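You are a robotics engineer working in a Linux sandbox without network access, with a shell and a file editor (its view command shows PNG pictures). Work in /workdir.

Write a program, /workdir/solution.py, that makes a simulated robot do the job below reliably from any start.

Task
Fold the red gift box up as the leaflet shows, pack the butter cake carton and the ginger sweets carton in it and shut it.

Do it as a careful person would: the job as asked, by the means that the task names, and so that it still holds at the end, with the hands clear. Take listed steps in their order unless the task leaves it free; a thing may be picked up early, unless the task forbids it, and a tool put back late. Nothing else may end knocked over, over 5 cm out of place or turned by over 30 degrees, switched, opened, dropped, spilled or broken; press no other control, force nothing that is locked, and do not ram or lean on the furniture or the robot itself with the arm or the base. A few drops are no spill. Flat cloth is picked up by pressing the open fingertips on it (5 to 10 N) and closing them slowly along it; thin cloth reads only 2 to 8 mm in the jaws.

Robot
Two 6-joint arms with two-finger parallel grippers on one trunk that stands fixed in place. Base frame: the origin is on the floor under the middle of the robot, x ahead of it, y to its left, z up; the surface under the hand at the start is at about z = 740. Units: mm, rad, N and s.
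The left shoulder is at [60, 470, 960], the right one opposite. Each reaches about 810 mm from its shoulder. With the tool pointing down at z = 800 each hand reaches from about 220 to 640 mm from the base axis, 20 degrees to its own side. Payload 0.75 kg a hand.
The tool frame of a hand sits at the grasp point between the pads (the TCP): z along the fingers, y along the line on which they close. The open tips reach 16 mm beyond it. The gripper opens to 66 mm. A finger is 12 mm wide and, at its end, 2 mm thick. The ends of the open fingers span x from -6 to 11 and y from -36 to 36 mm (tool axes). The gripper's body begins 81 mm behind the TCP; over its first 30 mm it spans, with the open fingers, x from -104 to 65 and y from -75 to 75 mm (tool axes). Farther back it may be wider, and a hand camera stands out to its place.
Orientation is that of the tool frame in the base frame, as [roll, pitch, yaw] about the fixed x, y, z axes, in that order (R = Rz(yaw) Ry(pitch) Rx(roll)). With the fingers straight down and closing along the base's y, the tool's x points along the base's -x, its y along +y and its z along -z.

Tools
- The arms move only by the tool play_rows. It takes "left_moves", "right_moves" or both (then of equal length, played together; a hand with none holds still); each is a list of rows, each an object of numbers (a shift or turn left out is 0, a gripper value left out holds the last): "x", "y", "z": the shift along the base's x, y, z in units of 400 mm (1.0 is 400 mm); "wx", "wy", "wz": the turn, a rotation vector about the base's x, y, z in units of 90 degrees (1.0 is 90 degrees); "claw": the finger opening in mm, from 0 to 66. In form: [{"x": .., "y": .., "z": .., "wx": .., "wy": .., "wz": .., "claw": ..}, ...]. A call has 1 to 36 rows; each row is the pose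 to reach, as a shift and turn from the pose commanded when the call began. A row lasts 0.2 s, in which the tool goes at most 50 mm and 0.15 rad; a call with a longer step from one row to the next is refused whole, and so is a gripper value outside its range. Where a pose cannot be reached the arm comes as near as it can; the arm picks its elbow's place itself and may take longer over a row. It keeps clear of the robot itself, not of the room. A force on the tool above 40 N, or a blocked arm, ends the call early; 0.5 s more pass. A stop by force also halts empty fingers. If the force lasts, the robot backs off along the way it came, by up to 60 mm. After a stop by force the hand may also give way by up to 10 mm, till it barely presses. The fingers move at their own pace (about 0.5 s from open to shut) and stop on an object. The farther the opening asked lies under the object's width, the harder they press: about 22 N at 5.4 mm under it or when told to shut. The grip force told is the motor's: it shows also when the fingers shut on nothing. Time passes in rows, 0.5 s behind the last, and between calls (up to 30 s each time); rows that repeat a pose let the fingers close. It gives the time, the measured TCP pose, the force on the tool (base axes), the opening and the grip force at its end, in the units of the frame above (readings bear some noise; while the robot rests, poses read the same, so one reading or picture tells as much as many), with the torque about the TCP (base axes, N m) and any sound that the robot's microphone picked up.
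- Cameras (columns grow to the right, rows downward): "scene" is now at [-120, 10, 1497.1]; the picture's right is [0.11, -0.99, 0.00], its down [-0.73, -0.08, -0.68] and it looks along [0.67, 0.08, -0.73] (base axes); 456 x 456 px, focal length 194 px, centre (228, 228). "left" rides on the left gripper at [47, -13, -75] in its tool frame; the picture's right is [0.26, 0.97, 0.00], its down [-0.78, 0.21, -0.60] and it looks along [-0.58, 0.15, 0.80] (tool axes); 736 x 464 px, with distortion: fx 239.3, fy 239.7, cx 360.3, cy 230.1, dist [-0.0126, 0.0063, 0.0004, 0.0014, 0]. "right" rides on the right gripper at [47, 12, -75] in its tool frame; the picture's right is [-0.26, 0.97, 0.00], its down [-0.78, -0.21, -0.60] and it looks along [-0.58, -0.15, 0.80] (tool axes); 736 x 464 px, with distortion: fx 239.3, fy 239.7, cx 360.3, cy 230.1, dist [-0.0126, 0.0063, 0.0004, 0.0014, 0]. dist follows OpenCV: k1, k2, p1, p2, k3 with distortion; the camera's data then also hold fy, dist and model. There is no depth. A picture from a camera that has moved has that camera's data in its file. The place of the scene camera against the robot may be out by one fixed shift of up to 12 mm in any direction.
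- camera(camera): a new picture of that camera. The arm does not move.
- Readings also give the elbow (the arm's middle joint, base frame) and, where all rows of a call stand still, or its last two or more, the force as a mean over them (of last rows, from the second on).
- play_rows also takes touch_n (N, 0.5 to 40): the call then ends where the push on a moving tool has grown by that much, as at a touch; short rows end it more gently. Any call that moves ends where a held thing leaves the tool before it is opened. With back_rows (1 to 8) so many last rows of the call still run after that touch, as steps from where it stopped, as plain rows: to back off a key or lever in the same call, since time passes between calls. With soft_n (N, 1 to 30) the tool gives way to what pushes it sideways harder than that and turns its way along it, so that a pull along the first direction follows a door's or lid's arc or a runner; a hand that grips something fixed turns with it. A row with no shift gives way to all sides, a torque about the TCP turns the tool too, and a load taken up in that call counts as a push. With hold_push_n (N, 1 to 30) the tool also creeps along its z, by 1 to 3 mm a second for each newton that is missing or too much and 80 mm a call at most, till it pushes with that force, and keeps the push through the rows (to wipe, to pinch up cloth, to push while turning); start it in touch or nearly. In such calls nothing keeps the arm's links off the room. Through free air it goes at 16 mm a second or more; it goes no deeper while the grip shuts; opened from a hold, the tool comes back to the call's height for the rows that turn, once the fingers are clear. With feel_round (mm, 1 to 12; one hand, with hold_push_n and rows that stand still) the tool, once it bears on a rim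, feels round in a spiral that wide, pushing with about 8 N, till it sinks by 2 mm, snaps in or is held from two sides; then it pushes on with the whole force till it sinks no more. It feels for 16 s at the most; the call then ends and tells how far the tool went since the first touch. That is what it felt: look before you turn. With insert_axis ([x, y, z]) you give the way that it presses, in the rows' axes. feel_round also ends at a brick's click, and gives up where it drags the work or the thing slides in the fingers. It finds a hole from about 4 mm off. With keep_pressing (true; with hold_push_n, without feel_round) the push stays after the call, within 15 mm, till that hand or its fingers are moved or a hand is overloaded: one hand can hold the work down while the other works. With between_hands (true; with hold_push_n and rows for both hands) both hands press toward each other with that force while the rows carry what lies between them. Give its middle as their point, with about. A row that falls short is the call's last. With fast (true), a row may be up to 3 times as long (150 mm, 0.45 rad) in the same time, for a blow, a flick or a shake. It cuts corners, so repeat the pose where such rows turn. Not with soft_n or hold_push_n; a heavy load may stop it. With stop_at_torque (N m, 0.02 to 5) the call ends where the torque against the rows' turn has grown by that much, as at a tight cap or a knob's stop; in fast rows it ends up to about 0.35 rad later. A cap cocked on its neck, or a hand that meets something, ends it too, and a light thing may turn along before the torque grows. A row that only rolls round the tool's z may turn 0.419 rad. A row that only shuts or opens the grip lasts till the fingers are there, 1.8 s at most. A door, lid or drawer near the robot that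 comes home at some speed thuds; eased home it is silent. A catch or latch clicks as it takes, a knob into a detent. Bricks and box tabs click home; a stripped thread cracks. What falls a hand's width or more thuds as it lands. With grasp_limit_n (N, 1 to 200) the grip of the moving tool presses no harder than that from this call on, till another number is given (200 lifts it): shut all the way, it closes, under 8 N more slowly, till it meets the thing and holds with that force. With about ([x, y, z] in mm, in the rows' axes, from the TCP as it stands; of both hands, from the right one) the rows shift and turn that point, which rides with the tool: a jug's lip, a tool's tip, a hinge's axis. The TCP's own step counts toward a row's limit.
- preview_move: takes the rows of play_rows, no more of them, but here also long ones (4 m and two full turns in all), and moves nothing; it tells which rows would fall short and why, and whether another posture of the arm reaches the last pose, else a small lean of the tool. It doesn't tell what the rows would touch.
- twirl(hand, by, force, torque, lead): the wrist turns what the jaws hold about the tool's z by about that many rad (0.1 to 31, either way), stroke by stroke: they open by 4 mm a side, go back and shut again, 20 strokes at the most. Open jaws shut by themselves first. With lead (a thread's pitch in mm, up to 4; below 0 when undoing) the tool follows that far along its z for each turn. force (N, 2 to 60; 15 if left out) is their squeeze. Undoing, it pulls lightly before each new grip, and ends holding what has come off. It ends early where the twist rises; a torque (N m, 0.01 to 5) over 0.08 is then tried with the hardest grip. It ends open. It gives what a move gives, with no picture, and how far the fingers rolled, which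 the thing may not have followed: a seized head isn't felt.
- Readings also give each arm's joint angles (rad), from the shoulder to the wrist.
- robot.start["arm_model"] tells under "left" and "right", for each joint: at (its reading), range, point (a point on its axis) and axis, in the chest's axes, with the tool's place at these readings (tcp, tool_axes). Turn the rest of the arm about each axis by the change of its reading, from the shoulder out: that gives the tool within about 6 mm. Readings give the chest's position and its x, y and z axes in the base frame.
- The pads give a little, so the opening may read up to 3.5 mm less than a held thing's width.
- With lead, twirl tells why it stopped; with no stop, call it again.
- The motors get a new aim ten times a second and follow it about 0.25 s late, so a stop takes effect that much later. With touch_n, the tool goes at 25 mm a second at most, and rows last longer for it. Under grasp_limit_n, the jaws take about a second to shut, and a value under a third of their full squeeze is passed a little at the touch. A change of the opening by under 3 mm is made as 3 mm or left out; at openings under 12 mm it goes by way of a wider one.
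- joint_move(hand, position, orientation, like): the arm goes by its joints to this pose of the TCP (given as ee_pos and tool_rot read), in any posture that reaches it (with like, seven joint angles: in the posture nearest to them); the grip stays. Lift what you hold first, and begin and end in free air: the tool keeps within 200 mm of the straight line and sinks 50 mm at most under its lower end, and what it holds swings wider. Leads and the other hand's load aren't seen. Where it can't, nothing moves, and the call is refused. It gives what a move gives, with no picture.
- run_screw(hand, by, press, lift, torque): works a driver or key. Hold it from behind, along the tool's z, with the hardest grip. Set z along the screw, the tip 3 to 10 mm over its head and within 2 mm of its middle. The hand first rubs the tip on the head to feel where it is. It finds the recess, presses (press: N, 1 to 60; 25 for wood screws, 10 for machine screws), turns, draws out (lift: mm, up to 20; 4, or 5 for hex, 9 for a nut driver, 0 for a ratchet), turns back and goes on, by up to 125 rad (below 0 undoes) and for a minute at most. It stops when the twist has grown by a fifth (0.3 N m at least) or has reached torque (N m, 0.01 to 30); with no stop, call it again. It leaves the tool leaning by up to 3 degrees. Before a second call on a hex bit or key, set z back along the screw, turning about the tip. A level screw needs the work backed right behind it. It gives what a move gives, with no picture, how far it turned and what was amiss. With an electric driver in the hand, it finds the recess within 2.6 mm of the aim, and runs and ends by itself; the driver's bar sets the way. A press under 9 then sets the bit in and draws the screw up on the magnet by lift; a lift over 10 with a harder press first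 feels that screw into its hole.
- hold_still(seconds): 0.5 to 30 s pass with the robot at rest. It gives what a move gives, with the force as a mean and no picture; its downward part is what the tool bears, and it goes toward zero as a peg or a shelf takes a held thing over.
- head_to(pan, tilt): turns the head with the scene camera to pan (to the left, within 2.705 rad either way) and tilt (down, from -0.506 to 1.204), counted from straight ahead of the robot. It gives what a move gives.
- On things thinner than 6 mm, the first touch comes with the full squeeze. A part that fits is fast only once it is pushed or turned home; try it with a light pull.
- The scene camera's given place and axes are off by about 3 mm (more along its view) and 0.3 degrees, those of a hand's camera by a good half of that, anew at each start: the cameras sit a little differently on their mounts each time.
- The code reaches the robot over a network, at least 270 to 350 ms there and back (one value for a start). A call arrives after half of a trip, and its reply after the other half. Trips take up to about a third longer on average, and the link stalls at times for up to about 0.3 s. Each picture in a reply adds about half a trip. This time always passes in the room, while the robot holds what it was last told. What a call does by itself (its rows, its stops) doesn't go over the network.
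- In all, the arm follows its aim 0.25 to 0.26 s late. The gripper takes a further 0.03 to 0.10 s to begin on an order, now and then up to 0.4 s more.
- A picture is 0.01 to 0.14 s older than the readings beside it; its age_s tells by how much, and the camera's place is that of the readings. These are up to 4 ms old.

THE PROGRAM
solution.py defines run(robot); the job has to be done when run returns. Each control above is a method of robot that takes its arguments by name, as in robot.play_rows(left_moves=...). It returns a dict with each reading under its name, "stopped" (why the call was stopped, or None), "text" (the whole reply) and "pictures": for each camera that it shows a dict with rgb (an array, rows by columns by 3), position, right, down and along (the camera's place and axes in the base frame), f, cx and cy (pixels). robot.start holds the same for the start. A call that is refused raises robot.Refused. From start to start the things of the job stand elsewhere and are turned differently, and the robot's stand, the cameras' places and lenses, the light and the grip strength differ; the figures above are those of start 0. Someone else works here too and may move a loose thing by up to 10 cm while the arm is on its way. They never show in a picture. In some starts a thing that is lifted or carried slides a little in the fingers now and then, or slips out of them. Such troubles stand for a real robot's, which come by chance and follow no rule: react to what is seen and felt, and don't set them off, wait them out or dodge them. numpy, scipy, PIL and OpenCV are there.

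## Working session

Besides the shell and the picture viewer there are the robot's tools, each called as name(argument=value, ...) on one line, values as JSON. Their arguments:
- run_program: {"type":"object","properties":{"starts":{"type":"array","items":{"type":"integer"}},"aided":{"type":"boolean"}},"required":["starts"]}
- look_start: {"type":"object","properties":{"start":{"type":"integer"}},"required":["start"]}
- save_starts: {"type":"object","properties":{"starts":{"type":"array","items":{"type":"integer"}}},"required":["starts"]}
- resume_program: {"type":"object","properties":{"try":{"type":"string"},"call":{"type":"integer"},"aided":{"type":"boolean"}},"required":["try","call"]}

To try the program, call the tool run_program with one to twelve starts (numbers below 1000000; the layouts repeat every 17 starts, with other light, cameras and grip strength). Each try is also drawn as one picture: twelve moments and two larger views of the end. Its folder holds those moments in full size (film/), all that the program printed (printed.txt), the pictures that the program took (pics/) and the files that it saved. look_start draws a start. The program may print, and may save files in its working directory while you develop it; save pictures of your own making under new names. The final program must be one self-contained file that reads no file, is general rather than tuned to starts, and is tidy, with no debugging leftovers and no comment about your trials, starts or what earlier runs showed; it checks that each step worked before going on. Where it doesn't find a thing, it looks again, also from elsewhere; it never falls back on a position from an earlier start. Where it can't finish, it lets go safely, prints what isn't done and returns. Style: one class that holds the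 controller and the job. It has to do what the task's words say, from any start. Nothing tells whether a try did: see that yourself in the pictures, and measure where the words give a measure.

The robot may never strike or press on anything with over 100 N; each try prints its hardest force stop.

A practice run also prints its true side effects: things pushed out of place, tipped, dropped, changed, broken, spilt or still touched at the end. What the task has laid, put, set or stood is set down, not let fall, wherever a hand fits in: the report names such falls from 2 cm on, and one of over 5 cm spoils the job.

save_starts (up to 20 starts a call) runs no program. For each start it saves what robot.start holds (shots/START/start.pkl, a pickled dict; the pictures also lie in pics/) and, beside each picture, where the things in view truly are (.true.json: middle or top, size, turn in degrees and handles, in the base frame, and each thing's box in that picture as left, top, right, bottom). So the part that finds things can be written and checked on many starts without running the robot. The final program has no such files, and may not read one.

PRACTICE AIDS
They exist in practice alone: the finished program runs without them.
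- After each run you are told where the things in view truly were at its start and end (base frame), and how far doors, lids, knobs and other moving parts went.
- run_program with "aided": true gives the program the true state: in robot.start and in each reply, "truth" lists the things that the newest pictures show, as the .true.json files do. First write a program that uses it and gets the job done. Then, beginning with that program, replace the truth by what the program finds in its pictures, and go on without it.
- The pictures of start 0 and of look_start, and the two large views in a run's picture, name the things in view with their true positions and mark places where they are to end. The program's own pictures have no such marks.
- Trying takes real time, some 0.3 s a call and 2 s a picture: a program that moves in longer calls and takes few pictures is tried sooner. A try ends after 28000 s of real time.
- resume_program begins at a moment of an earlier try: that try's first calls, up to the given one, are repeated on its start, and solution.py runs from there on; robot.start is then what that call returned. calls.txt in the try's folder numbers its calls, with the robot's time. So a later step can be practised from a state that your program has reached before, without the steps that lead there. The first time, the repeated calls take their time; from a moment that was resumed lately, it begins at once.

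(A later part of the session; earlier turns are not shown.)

View /tmp/a.png

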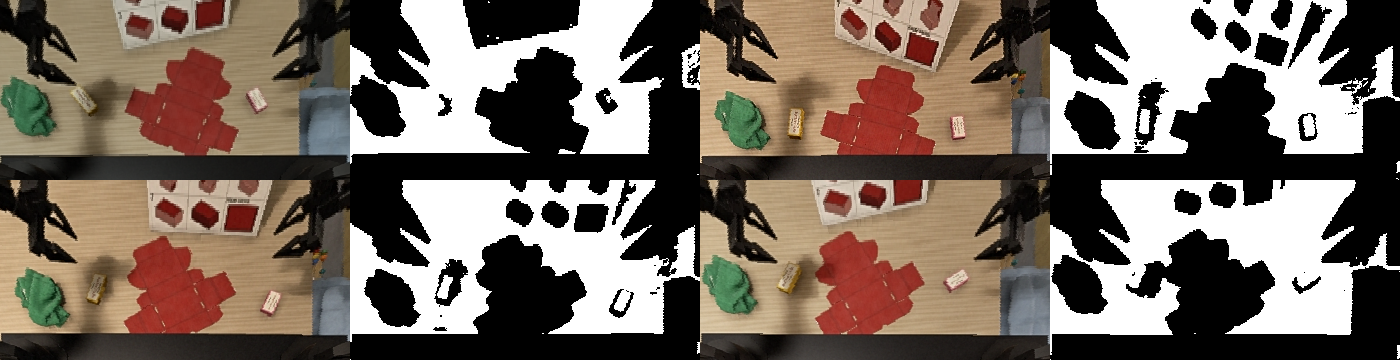

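```bash
cd /workdir; ls; wc -l src/*.py t/*; cat src/a_geometry.py
```

```text
__pycache__
dev
pics
runs
shots
solution.py
src
start0
t
  271 src/a_geometry.py
  314 src/b_vision.py
  207 src/c_motion.py
   61 src/d_seeing.py
  229 src/e_job.py
   19 t/c1.py
   22 t/c2.py
   42 t/common.py
   73 t/devtail.py
    3 t/ed.py
   17 t/f1.py
    5 t/f2.py
   17 t/f3.py
    5 t/f4.py
   24 t/f5.py
   68 t/fake.py
    4 t/lg.sh
    5 t/mk.sh
    8 t/t1.py
   15 t/t2.py
   24 t/t3.py
   39 t/t4.py
    9 t/t5.py
   11 t/v.py
   29 t/x1.py
   23 t/x2.py
 1544 total
"""Folds the red gift box, packs the two cartons in it and shuts it.

Lengths are in mm, forces in N, fold and hand angles in degrees, joint angles in rad.
Box frame: origin on the table under the middle of the box's floor, x to the box's right,
y toward the lid, z up. Moves are written for the left hand and mirrored for the right.
"""
import re
from collections import namedtuple
from functools import lru_cache, partial

import cv2
import numpy as np
from scipy.optimize import least_squares
from scipy.spatial.transform import Rotation

TABLE = 740.0
HANDS = ("left", "right")
OTHER = {"left": "right", "right": "left"}
SIGN = {"left": -1, "right": 1}
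UP = np.array([0.0, 0.0, 1.0])
NOTHING = np.zeros(3)


# ---------------------------------------------------------------- rotations

def cos_sin(degrees):
    return np.cos(np.radians(degrees)), np.sin(np.radians(degrees))


def rot_x(degrees):
    c, s = cos_sin(degrees)
    return np.array([[1, 0, 0], [0, c, -s], [0, s, c]])


def rot_y(degrees):
    c, s = cos_sin(degrees)
    return np.array([[c, 0, s], [0, 1, 0], [-s, 0, c]])


def rot_z(degrees):
    c, s = cos_sin(degrees)
    return np.array([[c, -s, 0], [s, c, 0], [0, 0, 1]])


def to_vector(matrix):
    return Rotation.from_matrix(matrix).as_rotvec()


def to_matrix(vector):
    return Rotation.from_rotvec(vector).as_matrix()


def aim(heading, tilt, roll=0):
    """Tool axes with the fingers leant from straight down toward a heading; at roll 0 the camera is underneath."""
    return rot_z(heading) @ rot_y(180 - tilt) @ rot_z(roll)


def corners(xs, ys, zs):
    return np.array([(x, y, z) for x in xs for y in ys for z in zs], float)


def blend(table, at):
    """Interpolates the rows of a table by its first column."""
    table = np.array(table, float)
    return [np.interp(at, table[:, 0], column) for column in table.T[1:]]


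# ---------------------------------------------------------------- the arms

PLATFORM = corners((0, 173), (-600, 600), (760, 833))
SHOULDER = {"left": np.array([60.0, 470.0, 960.0]), "right": np.array([60.0, -470.0, 960.0])}
UPPER_ARM = np.array([59.55, 0.0, 300.0])
FOREARM = 300.0
WRIST_TO_TCP = 199.74
JOINT_MIN = np.radians([-175, -104, 20, -175, -105, -175])
JOINT_MAX = np.radians([175, 70, 178, 175, 126, 175])
STIFFNESS = np.array([90, 180, 270, 90, 70, 25.0])  # N m per rad
DEAD_BAND = np.radians([0.19, 1.04, 0.48, 0.22, 0.22, 0.24])  # friction leaves a joint this short of its command
DROOP = np.radians([0, 1.15, -0.24, 0, -0.04, 0])
DROOP_PER_NM = np.radians([0, 0, 0.2, 0.43, 0.38, 0.2])


def chain(hand, joints):
    """Points and axes of the six joints, the TCP and the tool axes."""
    links = (NOTHING, UPPER_ARM, FOREARM * UP, NOTHING, NOTHING, WRIST_TO_TCP * UP)
    point, frame, points, axes = SHOULDER[hand], np.eye(3), [], []
    for angle, about, link in zip(np.degrees(joints), (2, 1, 1, 2, 1, 2), links):
        points.append(point)
        axes.append(frame[:, about])
        frame = frame @ (rot_z if about == 2 else rot_y)(angle)
        point = point + frame @ link
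    return np.array(points), np.array(axes), point, frame


def forward(hand, joints):
    return chain(hand, joints)[2:]


def postures(hand, tcp, axes):
    """The two sets of joint angles that reach a tool pose."""
    wrist = tcp - axes[:, 2] * WRIST_TO_TCP - SHOULDER[hand]
    upper, crank = np.linalg.norm(UPPER_ARM), np.arctan2(UPPER_ARM[0], UPPER_ARM[2])
    elbow = np.arccos(np.clip((wrist @ wrist - upper ** 2 - FOREARM ** 2) / (2 * upper * FOREARM), -1, 1))
    swing = np.arctan2(wrist[1], wrist[0])
    lift = (np.arctan2(np.hypot(*wrist[:2]), wrist[2])
            - np.arctan2(FOREARM * np.sin(elbow), upper + FOREARM * np.cos(elbow)))
    rest = (rot_z(np.degrees(swing)) @ rot_y(np.degrees(lift + elbow))).T @ axes
    bend = np.arccos(np.clip(rest[2, 2], -1, 1))
    return [np.array([swing, lift - crank, elbow + crank, np.arctan2(s * rest[1, 2], s * rest[0, 2]),
                      s * bend, np.arctan2(s * rest[2, 1], -s * rest[2, 0])]) for s in (1, -1)]


def nearest_posture(hand, tcp, axes, joints):
    options = [q + np.round((joints - q) / (2 * np.pi)) * 2 * np.pi for q in postures(hand, tcp, axes)]
    return min(options, key=lambda q: np.abs(q - joints).sum())


def joint_margin(joints):
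    return min((joints - JOINT_MIN).min(), (JOINT_MAX - joints).min())


def weight_torque(hand, joints):
    points, axes, _, frame = chain(hand, joints)
    masses = ((0.8, (points[1] + 2 * points[2]) / 3, 1), (0.7, (points[2] + points[3]) / 2, 2),
              (0.85, points[3] + frame @ [-15, 0, 85], 5))
    return sum(-9.81e-3 * kg * np.cross(axes, centre - points)[:, 2] * (np.arange(6) <= last)
               for kg, centre, last in masses)


# ---------------------------------------------------------------- the hands

TIP = np.array([2.5, 0.0, 15.0])

# A hand's goal in the base frame: the tool point `pivot` lies at `point` and pushes with `force`.
Pose = namedtuple("Pose", "point axes claw pivot force")


def hand_pose(frame, hand, point, axes, claw=0, finger=0, force=NOTHING, reach=None):
    """A goal for a fingertip (0: between them) from the left hand's version in a frame on the table."""
    mirror = np.array([1, -SIGN[hand], 1])
    turn = rot_z(frame["yaw"]) * [-SIGN[hand], 1, 1]
    pivot = TIP + [0, finger * (claw if reach is None else reach) / 2, 0]
    return Pose(turn @ point + [frame["x"], frame["y"], TABLE], turn @ axes * mirror, claw, pivot * mirror,
                turn @ force)


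def tcp_of(pose):
    return pose.point - pose.axes @ pose.pivot


def finger_section(claw, finger, depth, count=2):
    """Points across a finger (+1 or -1 on the tool's y) at some depth behind its tip."""
    low, high, pad, back = blend([(0, -2.5, 8.5, 0, 1), (48, -23, 20, 3, 21), (68, -31, 24, 3, 26),
                                  (90, -35, 25, 3, 26)], depth)
    return corners(np.linspace(low, high, count), finger * (claw / 2 + np.linspace(pad, back, count)),
                   [TIP[2] - depth])


@lru_cache(maxsize=None)
def finger_points(claw, finger):
    """Points of one finger (or of both, with finger 0), counted from the fingertip."""
    sections = [finger_section(claw, f, depth, 5) for f in (1, -1) if finger in (0, f) for depth in range(0, 91, 3)]
    return np.vstack(sections) - TIP - [0, finger * claw / 2, 0]


def arm_hulls(hand, joints, claw):
    """Convex point sets that enclose the hand and the forearm."""
    points, axes, tcp, frame = chain(hand, joints)
    parts = [finger_points(round(claw), f) + TIP + [0, f * claw / 2, 0] for f in (1, -1)]
    parts += [corners((-35, 25), (-75, 75), (-100, -75)), corners((-35, 30), (-32, 32), (-230, -100)),
              corners((25, 66), (-28, 28), (-100, -68)), corners((-110, -35), (-21, 21), (-140, -95))]
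    across = corners((-35, 35), (-35, 35), [0]) @ [axes[2], np.cross(axes[2], axes[3]), NOTHING]
    return [part @ frame.T + tcp for part in parts] + [np.vstack([points[2] + across, points[3] + across])]


# ---------------------------------------------------------------- the box

HALF_CARD = 1.5
LID_HINGE, TUCK_HINGE, INNER_HINGE = 119.6, 229.6, 163.1

# A panel of the flat blank; its hinge lies `offset` from the middle along `outward`.
Panel = namedtuple("Panel", "parent outward offset outline")


def blank_panels():
    def across(parent, side, offset, half):
        return Panel(parent, np.array([0, side, 0]), offset, np.array(half + [(-x, y) for x, y in half[::-1]]))

    panels = {
        "floor": across(None, 0, 0, [(93.3, -56.5), (93.3, 56.5)]),
        "front": across("floor", -1, 56.5, [(4, -109.3), (9, -113.2), (11, -119.5), (90, -119.5), (90, -56.5)]),
        "back": across("floor", 1, 56.5, [(90, 56.5), (90, LID_HINGE)]),
        "lid": across("back", 1, LID_HINGE, [(82, LID_HINGE), (82, TUCK_HINGE)]),
        "tuck": across("lid", 1, TUCK_HINGE, [(76.8, TUCK_HINGE), (76.8, 267.4), (70.4, 278), (59.4, 283.6)]),
    }
    ear = [(90, 58), (137, 58), (141.8, 63), (141.8, 101), (117, 115), (90, 116.8)]
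    wing = [(82, 122.5), (90, 123.3), (100.3, 127.1), (114.5, 138.7), (126.1, 153.7), (135, 167.8), (135, 202.3),
            (82, 221)]
    for side in HANDS:
        for name, parent, outline in (
                ("front ear", "front", [(x, -y) for x, y in ear[::-1]]),
                ("back ear", "back", ear),
                ("outer", "floor", [(93.3, -57.5), (156.3, -57.5), (156.3, 57.5), (93.3, 57.5)]),
                ("top", f"{side} outer", [(156.3, -53.4), (INNER_HINGE, -53.4), (INNER_HINGE, 53.4), (156.3, 53.4)]),
                ("inner", f"{side} top", [(INNER_HINGE, -53.4), (223.4, -50.5), (223.4, 50.5), (INNER_HINGE, 53.4)]),
                ("wing", "lid", wing)):
            sign = SIGN[side]
            mirrored = np.array([(sign * x, y) for x, y in outline][::sign])
            panels[f"{side} {name}"] = Panel(parent, np.array([sign, 0, 0]), outline[0][0], mirrored)
    return panels


PANELS = blank_panels()
WALLS = ("front", "back")
FOLDS = [name for name in PANELS if name != "floor"]


def folded(state):
    """Each panel's (axes, shift) from the flat blank; in the base frame if the state has x, y and yaw."""
    origin = [state["x"], state["y"], TABLE] if "x" in state else NOTHING
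    places = {"floor": (rot_z(state.get("yaw", 0)), origin + HALF_CARD * UP)}
    for name in FOLDS:
        panel, angle = PANELS[name], state.get(name, 0)
        turn = rot_x(angle * panel.outward[1]) if panel.outward[1] else rot_y(-angle * panel.outward[0])
        axes, shift = places[panel.parent]
        hinge = panel.outward * panel.offset
        places[name] = axes @ turn, shift + axes @ (hinge - turn @ hinge)
    return places


def outside(name, folds, x, y):
    """Where a point on the outer face of the flat blank lies after folding."""
    axes, shift = folded(folds)[name]
    return axes @ [x, y, -HALF_CARD] + shift


def against(name, folds, x, y, tool, claw=0, finger=0, gap=0):
    """The fingertip's place near (x, y) at which the finger just meets a panel's outer face, and the way it pushes."""
    axes, shift = folded(folds)[name]
    points = finger_points(round(claw), finger) @ tool.T @ axes + [x, y, 0]
    outline = cv2.convexHull(PANELS[name].outline.astype(np.float32))[:, 0]
    edges, spokes = np.roll(outline, -1, 0) - outline, points[:, None, :2] - outline
    over = (edges[:, 0] * spokes[..., 1] >= edges[:, 1] * spokes[..., 0]).all(1)
    return axes @ [x, y, -HALF_CARD - points[over, 2].max() - gap] + shift, axes[:, 2]


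def box_shapes(state):
    return [PANELS[name].outline @ axes[:, :2].T + shift for name, (axes, shift) in folded(state).items()]


def rim_samples():
    """Points along all panel edges: the panel's number, the flat place and the flat outward normal."""
    samples = []
    for number, panel in enumerate(PANELS.values()):
        for a, b in zip(panel.outline, np.roll(panel.outline, -1, 0)):
            length = np.linalg.norm(b - a)
            along, count = (b - a) / length, int((length - 4) / 4)
            samples += [(number, [*(a + along * (2 + (length - 4) * (i + 0.5) / count)), 0], [along[1], -along[0], 0])
                        for i in range(count)]
    return [np.array(column) for column in zip(*samples)]


RIM_PANEL, RIM_POINT, RIM_NORMAL = rim_samples()


def rim(state):
    """The edge samples' places and their panels' axes."""
    axes, shifts = (np.array(column)[RIM_PANEL] for column in zip(*folded(state).values()))
    return np.einsum("nij,nj->ni", axes, RIM_POINT) + shifts, axes
```

```bash
cd /workdir; cat src/b_vision.py
```

```text
# ---------------------------------------------------------------- pictures

Camera = namedtuple("Camera", "lens position axes")

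# What a picture says about a thing: its colour's strength, where it is, and where it surely is not.
View = namedtuple("View", "camera tint thing clear")


def camera_of(picture):
    u, _, v = np.linalg.svd(np.array([picture["right"], picture["down"], picture["along"]]).T)
    return Camera(picture, np.array(picture["position"], float), u @ v)


def nudged(camera, change):
    return Camera(camera.lens, camera.position + change[:3], to_matrix(np.radians(change[3:])) @ camera.axes)


def difference(camera, other):
    return np.r_[camera.position - other.position, np.degrees(to_vector(camera.axes @ other.axes.T))]


def depth_of(camera, points):
    return (points - camera.position) @ camera.axes[:, 2]


def project(camera, points):
    lens, local = camera.lens, (points - camera.position) @ camera.axes
    x, y = (local[..., i] / np.maximum(local[..., 2], 2) for i in (0, 1))
    if "dist" in lens:
        k1, k2, p1, p2, k3 = lens["dist"]
        r = np.minimum(x * x + y * y, 5)
        gain = 1 + r * (k1 + r * (k2 + r * k3)) + 2 * np.clip(p1 * y + p2 * x, -0.02, 0.02)
        x, y = x * gain + p2 * r, y * gain + p1 * r
    return np.stack([lens["cx"] + lens["f"] * x, lens["cy"] + lens.get("fy", lens["f"]) * y], -1) - 0.5


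def silhouette(camera, shapes, shrink=1):
    """Mask of convex point sets as a camera sees them."""
    height, width = camera.lens["rgb"].shape[:2]
    mask = np.zeros((height // shrink, width // shrink), np.uint8)
    points = np.vstack(shapes)
    pixels = np.round(((project(camera, points) + 0.5) / shrink - 0.5) * 16).astype(np.int32)
    cuts = np.cumsum([len(shape) for shape in shapes])[:-1]
    for shape, ahead in zip(np.split(pixels, cuts), np.split(depth_of(camera, points) > 8, cuts)):
        if ahead.sum() > 2:
            cv2.fillConvexPoly(mask, cv2.convexHull(shape[ahead]), 1, shift=4)
    return mask


def grown(mask, pixels):
    return cv2.dilate(mask.astype(np.uint8), cv2.getStructuringElement(cv2.MORPH_ELLIPSE, (2 * pixels + 1,) * 2)) > 0


def sample(image, pixels, how=cv2.INTER_NEAREST):
    pixels = pixels.astype(np.float32)
    return cv2.remap(image.astype(np.float32), pixels[..., 0], pixels[..., 1], how)


def balanced(rgb):
    """The picture's channels, scaled so that the wooden table top reads 1 in each."""
    image = rgb.astype(np.float32)
    r, g, b = image.transpose(2, 0, 1)
    wood = (g > 60) & (r > 1.02 * g) & (r < 1.5 * g) & (b > 0.55 * g) & (b < 0.88 * g) & (r < 253)
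    level = np.median(image[wood], 0) if wood.sum() > 500 else np.array([190, 160, 120], np.float32)
    return (image / level).transpose(2, 0, 1)


def card_view(camera, hidden):
    r, g, b = balanced(camera.lens["rgb"])
    redness = (r - g) / (r + g + 0.12)
    card = (redness > 0.24) & ~hidden
    return View(camera, r - g, card, (redness < 0.14) & (g > 0.22) & ~hidden)


def misfit(views, shapes_of, shrink):
    """A cost of a state: the area where its shapes cover clear ground, less that where they cover the thing."""
    scores = []
    for view in views:
        scale = shrink if "dist" in view.camera.lens else 1
        score = view.clear.astype(np.float32) - view.thing
        size = (score.shape[1] // scale, score.shape[0] // scale)
        scores.append((view.camera, scale, cv2.resize(score, size, interpolation=cv2.INTER_AREA)))

    def cost(state):
        shapes = shapes_of(state)
        return sum(score[silhouette(camera, shapes, scale) > 0].sum() for camera, scale, score in scores)
    return cost


def descend(cost, state, steps, rounds=(1, 1, 0.5, 0.5, 0.25)):
    """Lowers a cost by trying steps of one value of the state after another."""
    best = cost(state)
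    for scale in rounds:
        for key, step in steps.items():
            for trial in [{**state, key: state[key] + n * step * scale} for n in (-1, 1, -2, 2, -3, 3)]:
                value = cost(trial) if key not in PANELS or -30 <= trial[key] <= 135 else np.inf
                if value < best:
                    best, state = value, trial
    return state


def edge_offsets(view, pixels, normals, reach):
    """How far along each normal the card's edge lies in the picture, and whether one was found."""
    steps = np.arange(-reach - 3, reach + 3.1, 0.5)
    line = pixels[:, None] + normals[:, None] * steps[:, None]
    card, clear = sample(view.thing, line) > 0, sample(view.clear, line) > 0
    tint = sample(view.tint, line, cv2.INTER_LINEAR)
    crossing = card[:, :-12] & card[:, 2:-10] & clear[:, 10:-2] & clear[:, 12:]
    fall = np.where(crossing, tint[:, 4:-8] - tint[:, 8:-4], -1) / (1 + (steps[6:-6] / (reach + 3)) ** 2)
    best, rows = fall.argmax(1), np.arange(len(pixels))
    profile = tint[rows[:, None], best[:, None] + np.arange(13)]
    inner, outer = profile[:, :2].mean(1, keepdims=True), profile[:, -2:].mean(1, keepdims=True)
    covered = np.clip((profile - outer) / np.maximum(inner - outer, 1e-3), -0.2, 1.2)
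    return steps[best + 6] + (covered.sum(1) - 6.5) * 0.5, fall[rows, best] > 0


def edge_equations(view, camera, state, reach):
    """The outline samples found in a view: their numbers, places, pixel gradients and pixel misses."""
    points, axes = rim(state)
    facing = np.sign(((camera.position - points) * axes[..., 2]).sum(1))
    points = points + HALF_CARD * facing[:, None] * axes[..., 2]
    outward = np.einsum("nij,nj->ni", axes, RIM_NORMAL)
    pixels = project(camera, points)
    slopes = np.stack([project(camera, points + step) - pixels for step in 0.1 * np.eye(3)], -1) / 0.1
    tangents = np.einsum("nij,nj->ni", slopes, np.cross(axes[..., 2], outward))
    normals = tangents[:, ::-1] * [1, -1] / (np.linalg.norm(tangents, axis=1, keepdims=True) + 1e-9)
    normals *= np.sign(np.einsum("ni,nij,nj->n", normals, slopes, outward))[:, None]
    covered = sample(silhouette(camera, box_shapes(state)), pixels[:, None] + normals[:, None] * [[2.5], [4], [-2.5]])
    offsets, found = edge_offsets(view, pixels, normals, reach)
    used = np.flatnonzero(found & (covered == [0, 0, 1]).all(1) & (depth_of(camera, points) > 30))
    return used, points[used], np.einsum("ni,nij->nj", normals, slopes)[used], offsets[used]


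def fit_outline(views, guess, spread, camera_spread, reaches):
    """Fits the box's state and the cameras' poses to the card's outline.

    Returns the state, the cameras, and the information matrix of the fitted values and then the poses.
    """
    keys, state, cameras = list(spread), dict(guess), [view.camera for view in views]
    weight = 1 / np.r_[list(spread.values()), np.tile(np.repeat(camera_spread, 3), len(views))] ** 2
    for reach in reaches:
        moved = np.concatenate([[state[key] - guess[key] for key in keys]]
                               + [difference(camera, view.camera) for camera, view in zip(cameras, views)])
        information, pull = np.diag(weight), -weight * moved
        origin = rim(state)[0]
        motions = [(rim({**state, key: state[key] + 0.1})[0] - origin) / 0.1 for key in keys]
        for number, (view, camera) in enumerate(zip(views, cameras)):
            span = reach if "dist" in camera.lens else max(2, reach // 3)
            used, points, gradients, misses = edge_equations(view, camera, state, span)
            rows, first = np.zeros((len(used), len(weight))), len(keys) + 6 * number
            for column, motion in enumerate(motions):
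                rows[:, column] = (gradients * motion[used]).sum(1)
            rows[:, first:first + 6] = -np.c_[gradients, np.radians(np.cross(points - camera.position, gradients))]
            noise = 0.4 ** 2 + 0.5 ** 2 * (gradients ** 2).sum(1)
            trust = 0.25 / noise / (1 + misses ** 2 / (2 * noise + (span / 4) ** 2)) ** 2
            information += rows.T @ (rows * trust[:, None])
            pull += rows.T @ (trust * misses)
        change = np.linalg.solve(information, pull)
        state.update({key: state[key] + step for key, step in zip(keys, change)})
        cameras = [nudged(camera, step) for camera, step in zip(cameras, change[len(keys):].reshape(-1, 6))]
    return state, cameras, information


def agreement(views, shapes):
    """The share of the shapes' visible area that shows the thing's colour, in the view where it is least."""
    masks = [silhouette(view.camera, shapes) > 0 for view in views]
    counts = [(view.thing[mask].sum(), view.clear[mask].sum()) for view, mask in zip(views, masks)]
    return min([right / (right + wrong) for right, wrong in counts if right + wrong > 40], default=0)


def fit_box(views, guesses, moved):
    """The box's state near the best of some guesses, and how well the views agree; `moved` folds may be far off."""
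    cost = misfit(views, box_shapes, 2)
    steps = {"x": 5, "y": 5, "yaw": 2, **dict.fromkeys(moved, 12)}
    state = min((descend(cost, guess, steps) for guess in guesses), key=cost)
    spread = {"x": 8, "y": 8, "yaw": 4, **{name: 10 if name in moved else 3 for name in FOLDS}}
    state, cameras, _ = fit_outline(views, state, spread, (0.5, 0.1), (12, 8, 6, 4, 3))
    return state, agreement([view._replace(camera=camera) for view, camera in zip(views, cameras)], box_shapes(state))


CARTONS = {"butter cake": (110, 48, 20), "ginger sweets": (85, 48, 18)}


def carton_shapes(carton):
    length, width, height = CARTONS[carton["name"]]
    block = corners((-length / 2, length / 2), (-width / 2, width / 2), (0, height))
    return [block @ rot_z(carton["yaw"]).T + [carton["x"], carton["y"], TABLE + carton["z"]]]


def carton_colour(name, rgb):
    """Mask of the butter cake carton's yellow or the ginger sweets carton's pink."""
    r, g, b = balanced(rgb) + 0.05
    if name == "butter cake":
        return (b < 0.72 * g) & (r > 0.9 * g) & (r < 1.4 * g) & (g > 0.3)
    return (r > 1.17 * g) & (b > 1.17 * g) & (b > 0.8 * r) & (b < 1.3 * r) & (r > 0.3)


def on_level(camera, pixels, height):
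    """Where the rays through some pixels meet a level plane."""
    lens = camera.lens
    matrix = np.array([[lens["f"], 0, lens["cx"]], [0, lens.get("fy", lens["f"]), lens["cy"]], [0, 0, 1.0]])
    flat = cv2.undistortPoints(pixels.reshape(-1, 1, 2) + 0.5, matrix, np.array(lens.get("dist", np.zeros(5)), float))
    rays = np.insert(flat[:, 0], 2, 1, 1) @ camera.axes.T
    return camera.position + rays * (height - camera.position[2]) / np.minimum(rays[:, 2:], -0.01)


def fit_carton(name, camera, hidden, level=0, guesses=()):
    """A carton's state from close by, lying at some height over the table; None if no coloured patch has its shape."""
    coloured = carton_colour(name, cv2.blur(camera.lens["rgb"], (2, 2))) & ~hidden
    count, patches = cv2.connectedComponents(grown(coloured, 5).astype(np.uint8))
    best, found = 0.8, None
    for number in np.flatnonzero(np.bincount(patches[coloured], minlength=count) > 100):
        hull = cv2.convexHull(cv2.findNonZero((coloured & (patches == number)).astype(np.uint8)))
        (x, y), sides, turn = cv2.minAreaRect(on_level(camera, hull, TABLE + level + 14)[:, :2].astype(np.float32))
        if not (30 < min(sides) < 90 and 50 < max(sides) < CARTONS[name][0] + 35):
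            continue
        patch = cv2.fillConvexPoly(np.zeros(hidden.shape, np.uint8), hull, 1) > 0
        cost = misfit([View(camera, None, patch & ~hidden, ~patch & ~hidden)], carton_shapes, 1)
        guess = {"name": name, "x": x, "y": y, "z": level, "yaw": turn + 90 * (sides[1] > sides[0])}
        state = descend(cost, min([guess, *guesses], key=cost), {"x": 2, "y": 2, "yaw": 2})
        outline = silhouette(camera, carton_shapes(state)) > 0
        overlap = (outline & patch)[~hidden].sum() / (outline | patch)[~hidden].sum()
        if overlap > best:
            best, found = overlap, state
    return found


# A map of the table top from above.
CELL = 4
GROUND = np.stack(np.meshgrid(np.arange(120, 840, CELL), np.arange(-700, 700, CELL), [TABLE], indexing="ij"), -1)[:, :, 0]


def ground_mask(shapes):
    mask = np.zeros(GROUND.shape[:2], np.uint8)
    for shape in shapes:
        cells = (shape[:, 1::-1] - GROUND[0, 0, 1::-1]) / CELL
        cv2.fillConvexPoly(mask, cv2.convexHull(np.round(cells * 16).astype(np.int32)), 1, shift=4)
    return mask > 0


def bare_table(camera, hidden):
    """Map of where the wooden table top is seen."""
    r, g, b = balanced(cv2.blur(camera.lens["rgb"], (3, 3))) + 0.02
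    wood = (np.abs(r / g - 1) < 0.12) & (np.abs(b / g - 1.02) < 0.17) & (g > 0.3) & ~hidden
    return sample(wood, project(camera, GROUND)) > 0


def spot_carton(name, camera, hidden):
    """The rough place of a carton's colour on the table, seen from afar; None if there is too little of it."""
    coloured = sample(carton_colour(name, camera.lens["rgb"]) & ~hidden, project(camera, GROUND + 8 * UP))
    coloured *= (cv2.blur(bare_table(camera, hidden).astype(np.float32), (35, 35)) > 0.25) & (GROUND[..., 0] < 640)
    amount = cv2.boxFilter(coloured, -1, (27, 27), normalize=False)
    if amount.max() < 15:
        return None
    near = np.abs(GROUND - GROUND[np.unravel_index(amount.argmax(), amount.shape)]).max(2) < 56
    return GROUND[near & (coloured > 0)].mean(0)[:2]


def search_table(view, shapes_of, state, yaws):
    """Finds the place and turn on the table at which a thing best explains a view from afar."""
    pixels, eye = project(view.camera, GROUND), view.camera.position
    score = sample(view.thing, pixels) - sample(view.clear, pixels)
    anchor = np.array(GROUND.shape[:2]) // 2
    middle, found = GROUND[tuple(anchor)], []
    for yaw in yaws:
        shapes = shapes_of({**state, "x": middle[0], "y": middle[1], "yaw": yaw})
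        stamp = ground_mask([eye + (s - eye) * (TABLE - eye[2]) / (s[:, 2:] - eye[2]) for s in shapes])
        match = cv2.filter2D(score, -1, stamp.astype(np.float32), anchor=(int(anchor[1]), int(anchor[0])),
                             borderType=cv2.BORDER_CONSTANT)
        x, y, _ = GROUND[np.unravel_index(match.argmax(), match.shape)]
        found.append((match.max(), x, y, yaw))
    return {**state, **dict(zip(("x", "y", "yaw"), max(found)[1:]))}


# ---------------------------------------------------------------- calibration

# How far off the readings may be: an arm's six joints, then its camera's shift and turn; the scene camera's alone.
ARM_SPREAD = np.repeat([2, 2, 1.8, 0.17], 3)
SCENE_SPREAD = np.repeat([8, 0.4], 3)

# A camera's pose as the robot tells it and as the flat blank shows it.
Sighting = namedtuple("Sighting", "name joints told seen weight")


def corrected(camera, name, joints, offsets):
    """A camera's true pose, given the offsets of its arm's joints and of its mount."""
    if name not in HANDS:
        return nudged(camera, offsets)
    tcp, axes = forward(name, joints[name])
    mount = nudged(Camera(camera.lens, (camera.position - tcp) @ axes, axes.T @ camera.axes), offsets[6:])
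    tcp, axes = forward(name, joints[name] + np.radians(offsets[:6]))
    return Camera(camera.lens, tcp + axes @ mount.position, axes @ mount.axes)


def fit_offsets(sightings, blank):
    """The offsets and the blank's true place that explain the sightings, and the largest miss that is left."""
    spread = np.r_[ARM_SPREAD, ARM_SPREAD, SCENE_SPREAD, 30, 30, 5]
    middle = np.array([blank["x"], blank["y"], TABLE])

    def offsets_of(values):
        return dict(zip((*HANDS, "scene"), np.split(values, [12, 24, 30])))

    def misses(values):
        offsets, shift, turn = offsets_of(values), np.r_[values[30:32], 0], rot_z(values[32])
        return np.concatenate([values / spread] + [
            s.weight @ difference(corrected(s.told, s.name, s.joints, offsets[s.name]),
                                  Camera(None, turn @ (s.seen.position - middle) + middle + shift, turn @ s.seen.axes))
            for s in sightings])

    fit = least_squares(misses, np.zeros(len(spread)), x_scale=spread, loss="soft_l1", f_scale=2, ftol=1e-4)
    place = {key: blank[key] + change for key, change in zip(("x", "y", "yaw"), fit.x[30:])}
    return offsets_of(fit.x), place, np.abs(fit.fun).max()
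```

```bash
cd /workdir; cat src/c_motion.py src/d_seeing.py
```

```text
# ---------------------------------------------------------------- the job

WORK_PLACE = {"x": 365.0, "y": 0.0, "yaw": -90.0}
NEAR_PLACE = {**WORK_PLACE, "x": 292.0}  # leaves room for the flat lid
FAR_PLACE = {**WORK_PLACE, "x": 390.0}  # leaves room for a hand between the front wall and the robot
TURNED_PLACE = {**WORK_PLACE, "x": 338.0, "yaw": -110.0}  # turns the left front ear away from the robot
LOOKOUT = {hand: hand_pose(FAR_PLACE, hand, [-290, -8, 190], aim(0, 40), 66) for hand in HANDS}
SURVEY = (([-60, 60, 110], aim(-30, 0, 15), False), ([-20, -100, 140], aim(90, 40), False),
          ([-20, 60, 140], aim(105, 70, -105), False), ([-20, -20, 190], aim(-30, 70, -180), False),
          ([-300, -80, 190], aim(15, 70, -120), False))

# Where a hand pins the card: x, y, heading and tilt.
ON_SIDE_WALL, ON_BACK_WALL = (-125, 0, -110, 3), (-45, 80, 73, 3)
ON_FRONT_FLOOR, BETWEEN_EARS = (-55, -32, 73, 3), (-55, 0, 73, 5)
DRAG_LAG = np.array([5, 4, 1.5])  # in x, y and yaw, the soft arms fall this short when they drag the box

# The hand's heading, tilt and roll as an ear's fold goes on.
EAR_AIMS = {"back": [(0, -5, 50, -15), (90, 10, 52, -10), (170, 28, 53, -5)],
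            "front": [(0, 15, 42, -10), (90, 0, 34, -20), (170, -25, 30, -35)]}


def apart(a, b):
    return np.hypot(a["x"] - b["x"], a["y"] - b["y"])


def require(condition, problem):
    if not condition:
        raise RuntimeError(problem)


def between(a, b, share):
    """The pose part of the way from one to another, with the second one's pivot going straight."""
    start = tcp_of(a) + a.axes @ b.pivot
    axes = to_matrix(to_vector(b.axes @ a.axes.T) * share) @ a.axes
    return Pose(start + (b.point - start) * share, axes, a.claw + (b.claw - a.claw) * share, b.pivot,
                a.force + (b.force - a.force) * share)


def in_steps(start, targets, length, angle):
    """Cuts the hands' ways through target poses into steps of no more than a length and an angle (rad)."""
    steps = []
    for target in targets:
        count = 1 + int(max(max(np.linalg.norm(tcp_of(pose) - tcp_of(start[hand])) / length,
                                np.linalg.norm(to_vector(pose.axes @ start[hand].axes.T)) / angle)
                            for hand, pose in target.items()))
        steps += [{hand: between(start[hand], pose, (i + 1) / count) for hand, pose in target.items()}
                  for i in range(count)]
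        start = target
    return steps


def tool_pose(hand, joints, claw):
    return Pose(*forward(hand, joints), claw, NOTHING, NOTHING)


class GiftBoxJob:
    def __init__(self, robot):
        self.robot = robot
        self.reading = robot.start
        self.offsets = {"left": np.zeros(12), "right": np.zeros(12), "scene": np.zeros(6)}
        self.slack = {hand: np.zeros(6) for hand in HANDS}
        self.trim = {hand: np.zeros(6) for hand in HANDS}
        self.joints, self.goal, self.command = {}, {}, self.read_poses()
        self.duty = dict.fromkeys(HANDS)
        self.box = {**dict.fromkeys(FOLDS, 0.0), **WORK_PLACE}
        self.cartons = {}
        self.carrying = False
        self.clicks = 0
        self.take_stock()

    # ------------------------------------------------------------ moving the arms

    def read_joints(self, hand):
        sign = SIGN[hand]
        return np.array(self.reading[f"{hand}_joint angles"])[[0, 1, 3, 4, 5, 6]] * [sign, 1, 1, sign, 1, sign]

    def true_joints(self, hand):
        return self.read_joints(hand) + np.radians(self.offsets[hand][:6])

    def opening(self, hand):
        return self.reading[f"{hand}_gripper_width"]

    def read_poses(self):
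        return {hand: Pose(np.array(self.reading[f"{hand}_ee_pos"], float),
                           Rotation.from_euler("xyz", self.reading[f"{hand}_tool_rot"]).as_matrix(),
                           self.opening(hand), NOTHING, NOTHING) for hand in HANDS}

    def take_stock(self):
        """Makes the hands' goals the places where they are."""
        for hand in HANDS:
            self.joints[hand] = self.true_joints(hand)
            tcp, axes = forward(hand, self.joints[hand])
            self.goal[hand] = Pose(tcp + axes @ TIP, axes, self.opening(hand), TIP, NOTHING)

    def order(self, hand, joints, force=NOTHING):
        """The joint command that brings the soft, rubbing joints to the given angles and makes the tip push."""
        self.slack[hand] = np.clip(self.slack[hand] + (joints - self.joints[hand]) / np.radians(0.2), -1, 1)
        self.joints[hand] = joints
        points, axes, tcp, frame = chain(hand, joints)
        push = np.cross(axes, tcp + frame @ TIP - points) @ force / 1000 / STIFFNESS
        droop = DROOP + DROOP_PER_NM * weight_torque(hand, joints)
        wanted = joints - np.radians(self.offsets[hand][:6]) + DEAD_BAND * self.slack[hand] - droop + self.trim[hand]
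        return np.clip(wanted + push, JOINT_MIN + 0.005, JOINT_MAX - 0.005)

    def poser(self, hand):
        return partial(hand_pose, self.box, hand)

    def go(self, hand, poses, pace=20, **options):
        """Moves a hand through poses, by `pace` mm a row at most; if the other holds the box, it braces it."""
        targets, other = [{hand: pose} for pose in poses], OTHER[hand]
        if self.duty[other] and not self.duty[hand]:
            held = self.goal[other]
            for target in targets:
                target[other] = held._replace(force=np.r_[-target[hand].force[:2], held.force[2]])
        self.move(targets, pace, **options)

    def move(self, targets, pace, **options):
        def command(hand, pose):
            joints = nearest_posture(hand, tcp_of(pose), pose.axes, self.joints[hand])
            require(joint_margin(joints) > -0.1, f"the {hand} hand cannot reach")
            return tool_pose(hand, self.order(hand, joints, pose.force), pose.claw)

        steps = in_steps(self.goal, targets, pace, min(0.1, pace / 100))
        self.play([{hand: command(hand, pose) for hand, pose in step.items()} for step in steps], options)
        self.goal.update(targets[-1])

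    def play(self, commands, options):
        """Sends commands as rows; goes on where a call only ended because card slid from between the fingers."""
        def row(hand, pose):
            start = self.command[hand]
            numbers = np.r_[(pose.point - start.point) / 400, to_vector(pose.axes @ start.axes.T) / (np.pi / 2),
                            np.clip(pose.claw, 0, 66)]
            return dict(zip(("x", "y", "z", "wx", "wy", "wz", "claw"), numbers.tolist()))

        interruptions = 0
        while commands:
            steps = in_steps(self.command, commands, 48, 0.145)
            batch, commands = steps[:36], steps[36:]
            moves = {f"{hand}_moves": [row(hand, step[hand]) for step in batch] for hand in batch[0]}
            self.reading = self.robot.play_rows(**moves, **options)
            self.command.update(batch[-1])
            self.clicks += len(re.findall("heard:.*click", self.reading["text"]))
            if self.reading["stopped"]:
                slip = re.search(r"row (\d+)[^\n]*left the tool", self.reading["text"])
                interruptions += 1
                commands = [{**self.command, **step} for step in steps[int(slip[1]) - 1:]] if slip else []
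                self.command = self.read_poses()
                require(slip and not self.carrying and interruptions < 6, f"a move was stopped: {self.reading['stopped']}")

    def settle(self, hand, within=1.5):
        """Takes out what is left of a hand's miss, in free air."""
        for _ in range(2):
            goal, joints = self.goal[hand], self.true_joints(hand)
            tcp, axes = forward(hand, joints)
            if np.linalg.norm(tcp + axes @ goal.pivot - goal.point) < within:
                return
            miss = np.clip(self.joints[hand] - joints, -0.02, 0.02)
            self.trim[hand] += 0.7 * miss * (miss * self.slack[hand] > 0)
            self.joints[hand] = joints
            self.go(hand, [goal])

    def travel(self, hand, pose, flipped=False):
        """Goes to a pose in free air by the joints, with the wrist bent the usual way or flipped."""
        self.trim[hand] = np.zeros(6)
        self.swing(hand, postures(hand, tcp_of(pose), pose.axes)[flipped])
        claw, self.goal[hand] = self.goal[hand].claw, pose
        if abs(claw - pose.claw) > 3:
            self.go(hand, [pose])

    def swing(self, hand, target, splits=3):
        """A joint move, cut into pieces where the fingertips would stray from the straight line."""
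        def tip(joints):
            tcp, axes = forward(hand, joints)
            return tcp + axes @ TIP

        middle, line = (self.joints[hand] + target) / 2, (tip(self.joints[hand]) + tip(target)) / 2
        if splits and np.linalg.norm(tip(middle) - line) > 25:
            for _ in range(10):
                points, axes, _, _ = chain(hand, middle)
                slope = np.cross(axes, tip(middle) - points)[:3]
                middle[:3] += slope @ np.linalg.solve(slope.T @ slope + 400 * np.eye(3), line - tip(middle))
                middle = np.clip(middle, JOINT_MIN + 0.1, JOINT_MAX - 0.05)
            self.swing(hand, middle, splits - 1)
            self.swing(hand, target, splits - 1)
            return
        joints, sign = self.order(hand, target), SIGN[hand]
        command = tool_pose(hand, joints, self.command[hand].claw)
        try:
            self.reading = self.robot.joint_move(
                hand=hand, position=command.point.tolist(),
                orientation=Rotation.from_matrix(command.axes).as_euler("xyz").tolist(),
                like=np.insert(joints * [sign, 1, 1, sign, 1, sign], 2, 0).tolist())
            self.command = self.read_poses() if self.reading["stopped"] else {**self.command, hand: command}
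        except self.robot.Refused:
            start = self.read_joints(hand)
            way = np.linspace(start, joints, int(np.abs(joints - start).max() / 0.08) + 2)
            self.play([{hand: tool_pose(hand, step, command.claw)} for step in way], {})
        require(not self.reading["stopped"] and np.abs(self.read_joints(hand) - joints)[[0, 1, 2, 4]].max() < 0.2,
                f"the {hand} arm did not get through")

    def shift(self, hand, by, pace=15):
        """Takes the push off a hand and moves it by a step given in the box frame, for the left hand."""
        goal = self.goal[hand]
        step = hand_pose(self.box, hand, NOTHING, np.eye(3), force=by).force
        self.go(hand, [goal._replace(force=goal.force / 2), goal._replace(force=NOTHING),
                       goal._replace(point=goal.point + step, force=NOTHING)], pace)


    # ------------------------------------------------------------ seeing

    def snapshot(self, name):
        """A new picture's camera, and the pixels that the robot itself hides."""
        told = camera_of(self.robot.camera(camera=name)["pictures"][name])
        camera = corrected(told, name, {hand: self.read_joints(hand) for hand in HANDS}, self.offsets[name])
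        hulls = [hull for hand in HANDS for hull in arm_hulls(hand, self.true_joints(hand), self.opening(hand))]
        if name in HANDS:
            return camera, grown(silhouette(camera, hulls), 4)
        return camera, grown(silhouette(camera, hulls + [PLATFORM]), 1)

    def find_blank(self):
        for pan in (0, 0.4, -0.4):
            self.robot.head_to(pan=pan, tilt=1.0)
            view = card_view(*self.snapshot("scene"))
            guess = search_table(view, box_shapes, self.box, range(-270, 90, 6))
            blank = fit_outline([view], guess, {"x": 20, "y": 20, "yaw": 10}, (0.1, 0.01), (12, 9, 6, 6))[0]
            if agreement([view], box_shapes(blank)) > 0.9:
                return blank
        raise RuntimeError("the flat box is not in sight")

    def sight(self, name, blank):
        """Locates a camera by the flat blank's outline; gives no sighting if too little of it fits."""
        view = card_view(*self.snapshot(name))
        _, (seen,), information = fit_outline([view], blank, {}, (20, 3), (36, 24, 16, 10, 6, 4, 3, 3))
        if agreement([view._replace(camera=seen)], box_shapes(blank)) < 0.93:
            return []
        noise = np.linalg.inv(information) + np.diag(np.repeat([0.3, 0.05], 3)) ** 2
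        return [Sighting(name, {hand: self.read_joints(hand) for hand in HANDS}, camera_of(seen.lens), seen,
                         np.linalg.cholesky(np.linalg.inv(noise)).T)]

    def calibrate(self):
        """Learns where the hands and cameras truly are by viewing the flat blank from several sides."""
        for _ in range(3):
            self.rest(*HANDS)
            blank = self.find_blank()
            sightings = self.sight("scene", blank)
            for hand in HANDS:
                sightings += self.sight(hand, blank)
                for point, axes, flipped in SURVEY:
                    self.travel(hand, hand_pose(FAR_PLACE, hand, point, axes, 66), flipped)
                    sightings += self.sight(hand, blank)
                self.rest(hand)
            offsets, place, miss = fit_offsets(sightings + self.sight("scene", blank), blank)
            if len(sightings) > 2 * len(SURVEY) and miss < 8:
                self.offsets = offsets
                self.box.update(place)
                return
        raise RuntimeError("the views of the flat box do not agree")

    def look(self, expected=()):
        """Updates the box's state from the head's and the resting hands' cameras, given the folds just made."""
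        views = [card_view(*self.snapshot(name)) for name in ("scene", *filter(self.resting, HANDS))]
        guesses = [self.box, {**self.box, **expected}] if expected else [self.box]
        state, fit = fit_box(views, guesses, expected)
        if fit < 0.94:
            turns = self.box["yaw"] + np.arange(-48, 49, 6)
            state, fit = fit_box(views, [search_table(views[0], box_shapes, g, turns) for g in guesses], FOLDS)
        require(fit > 0.8, "the box is not to be made out")
        self.box.update(state)
```

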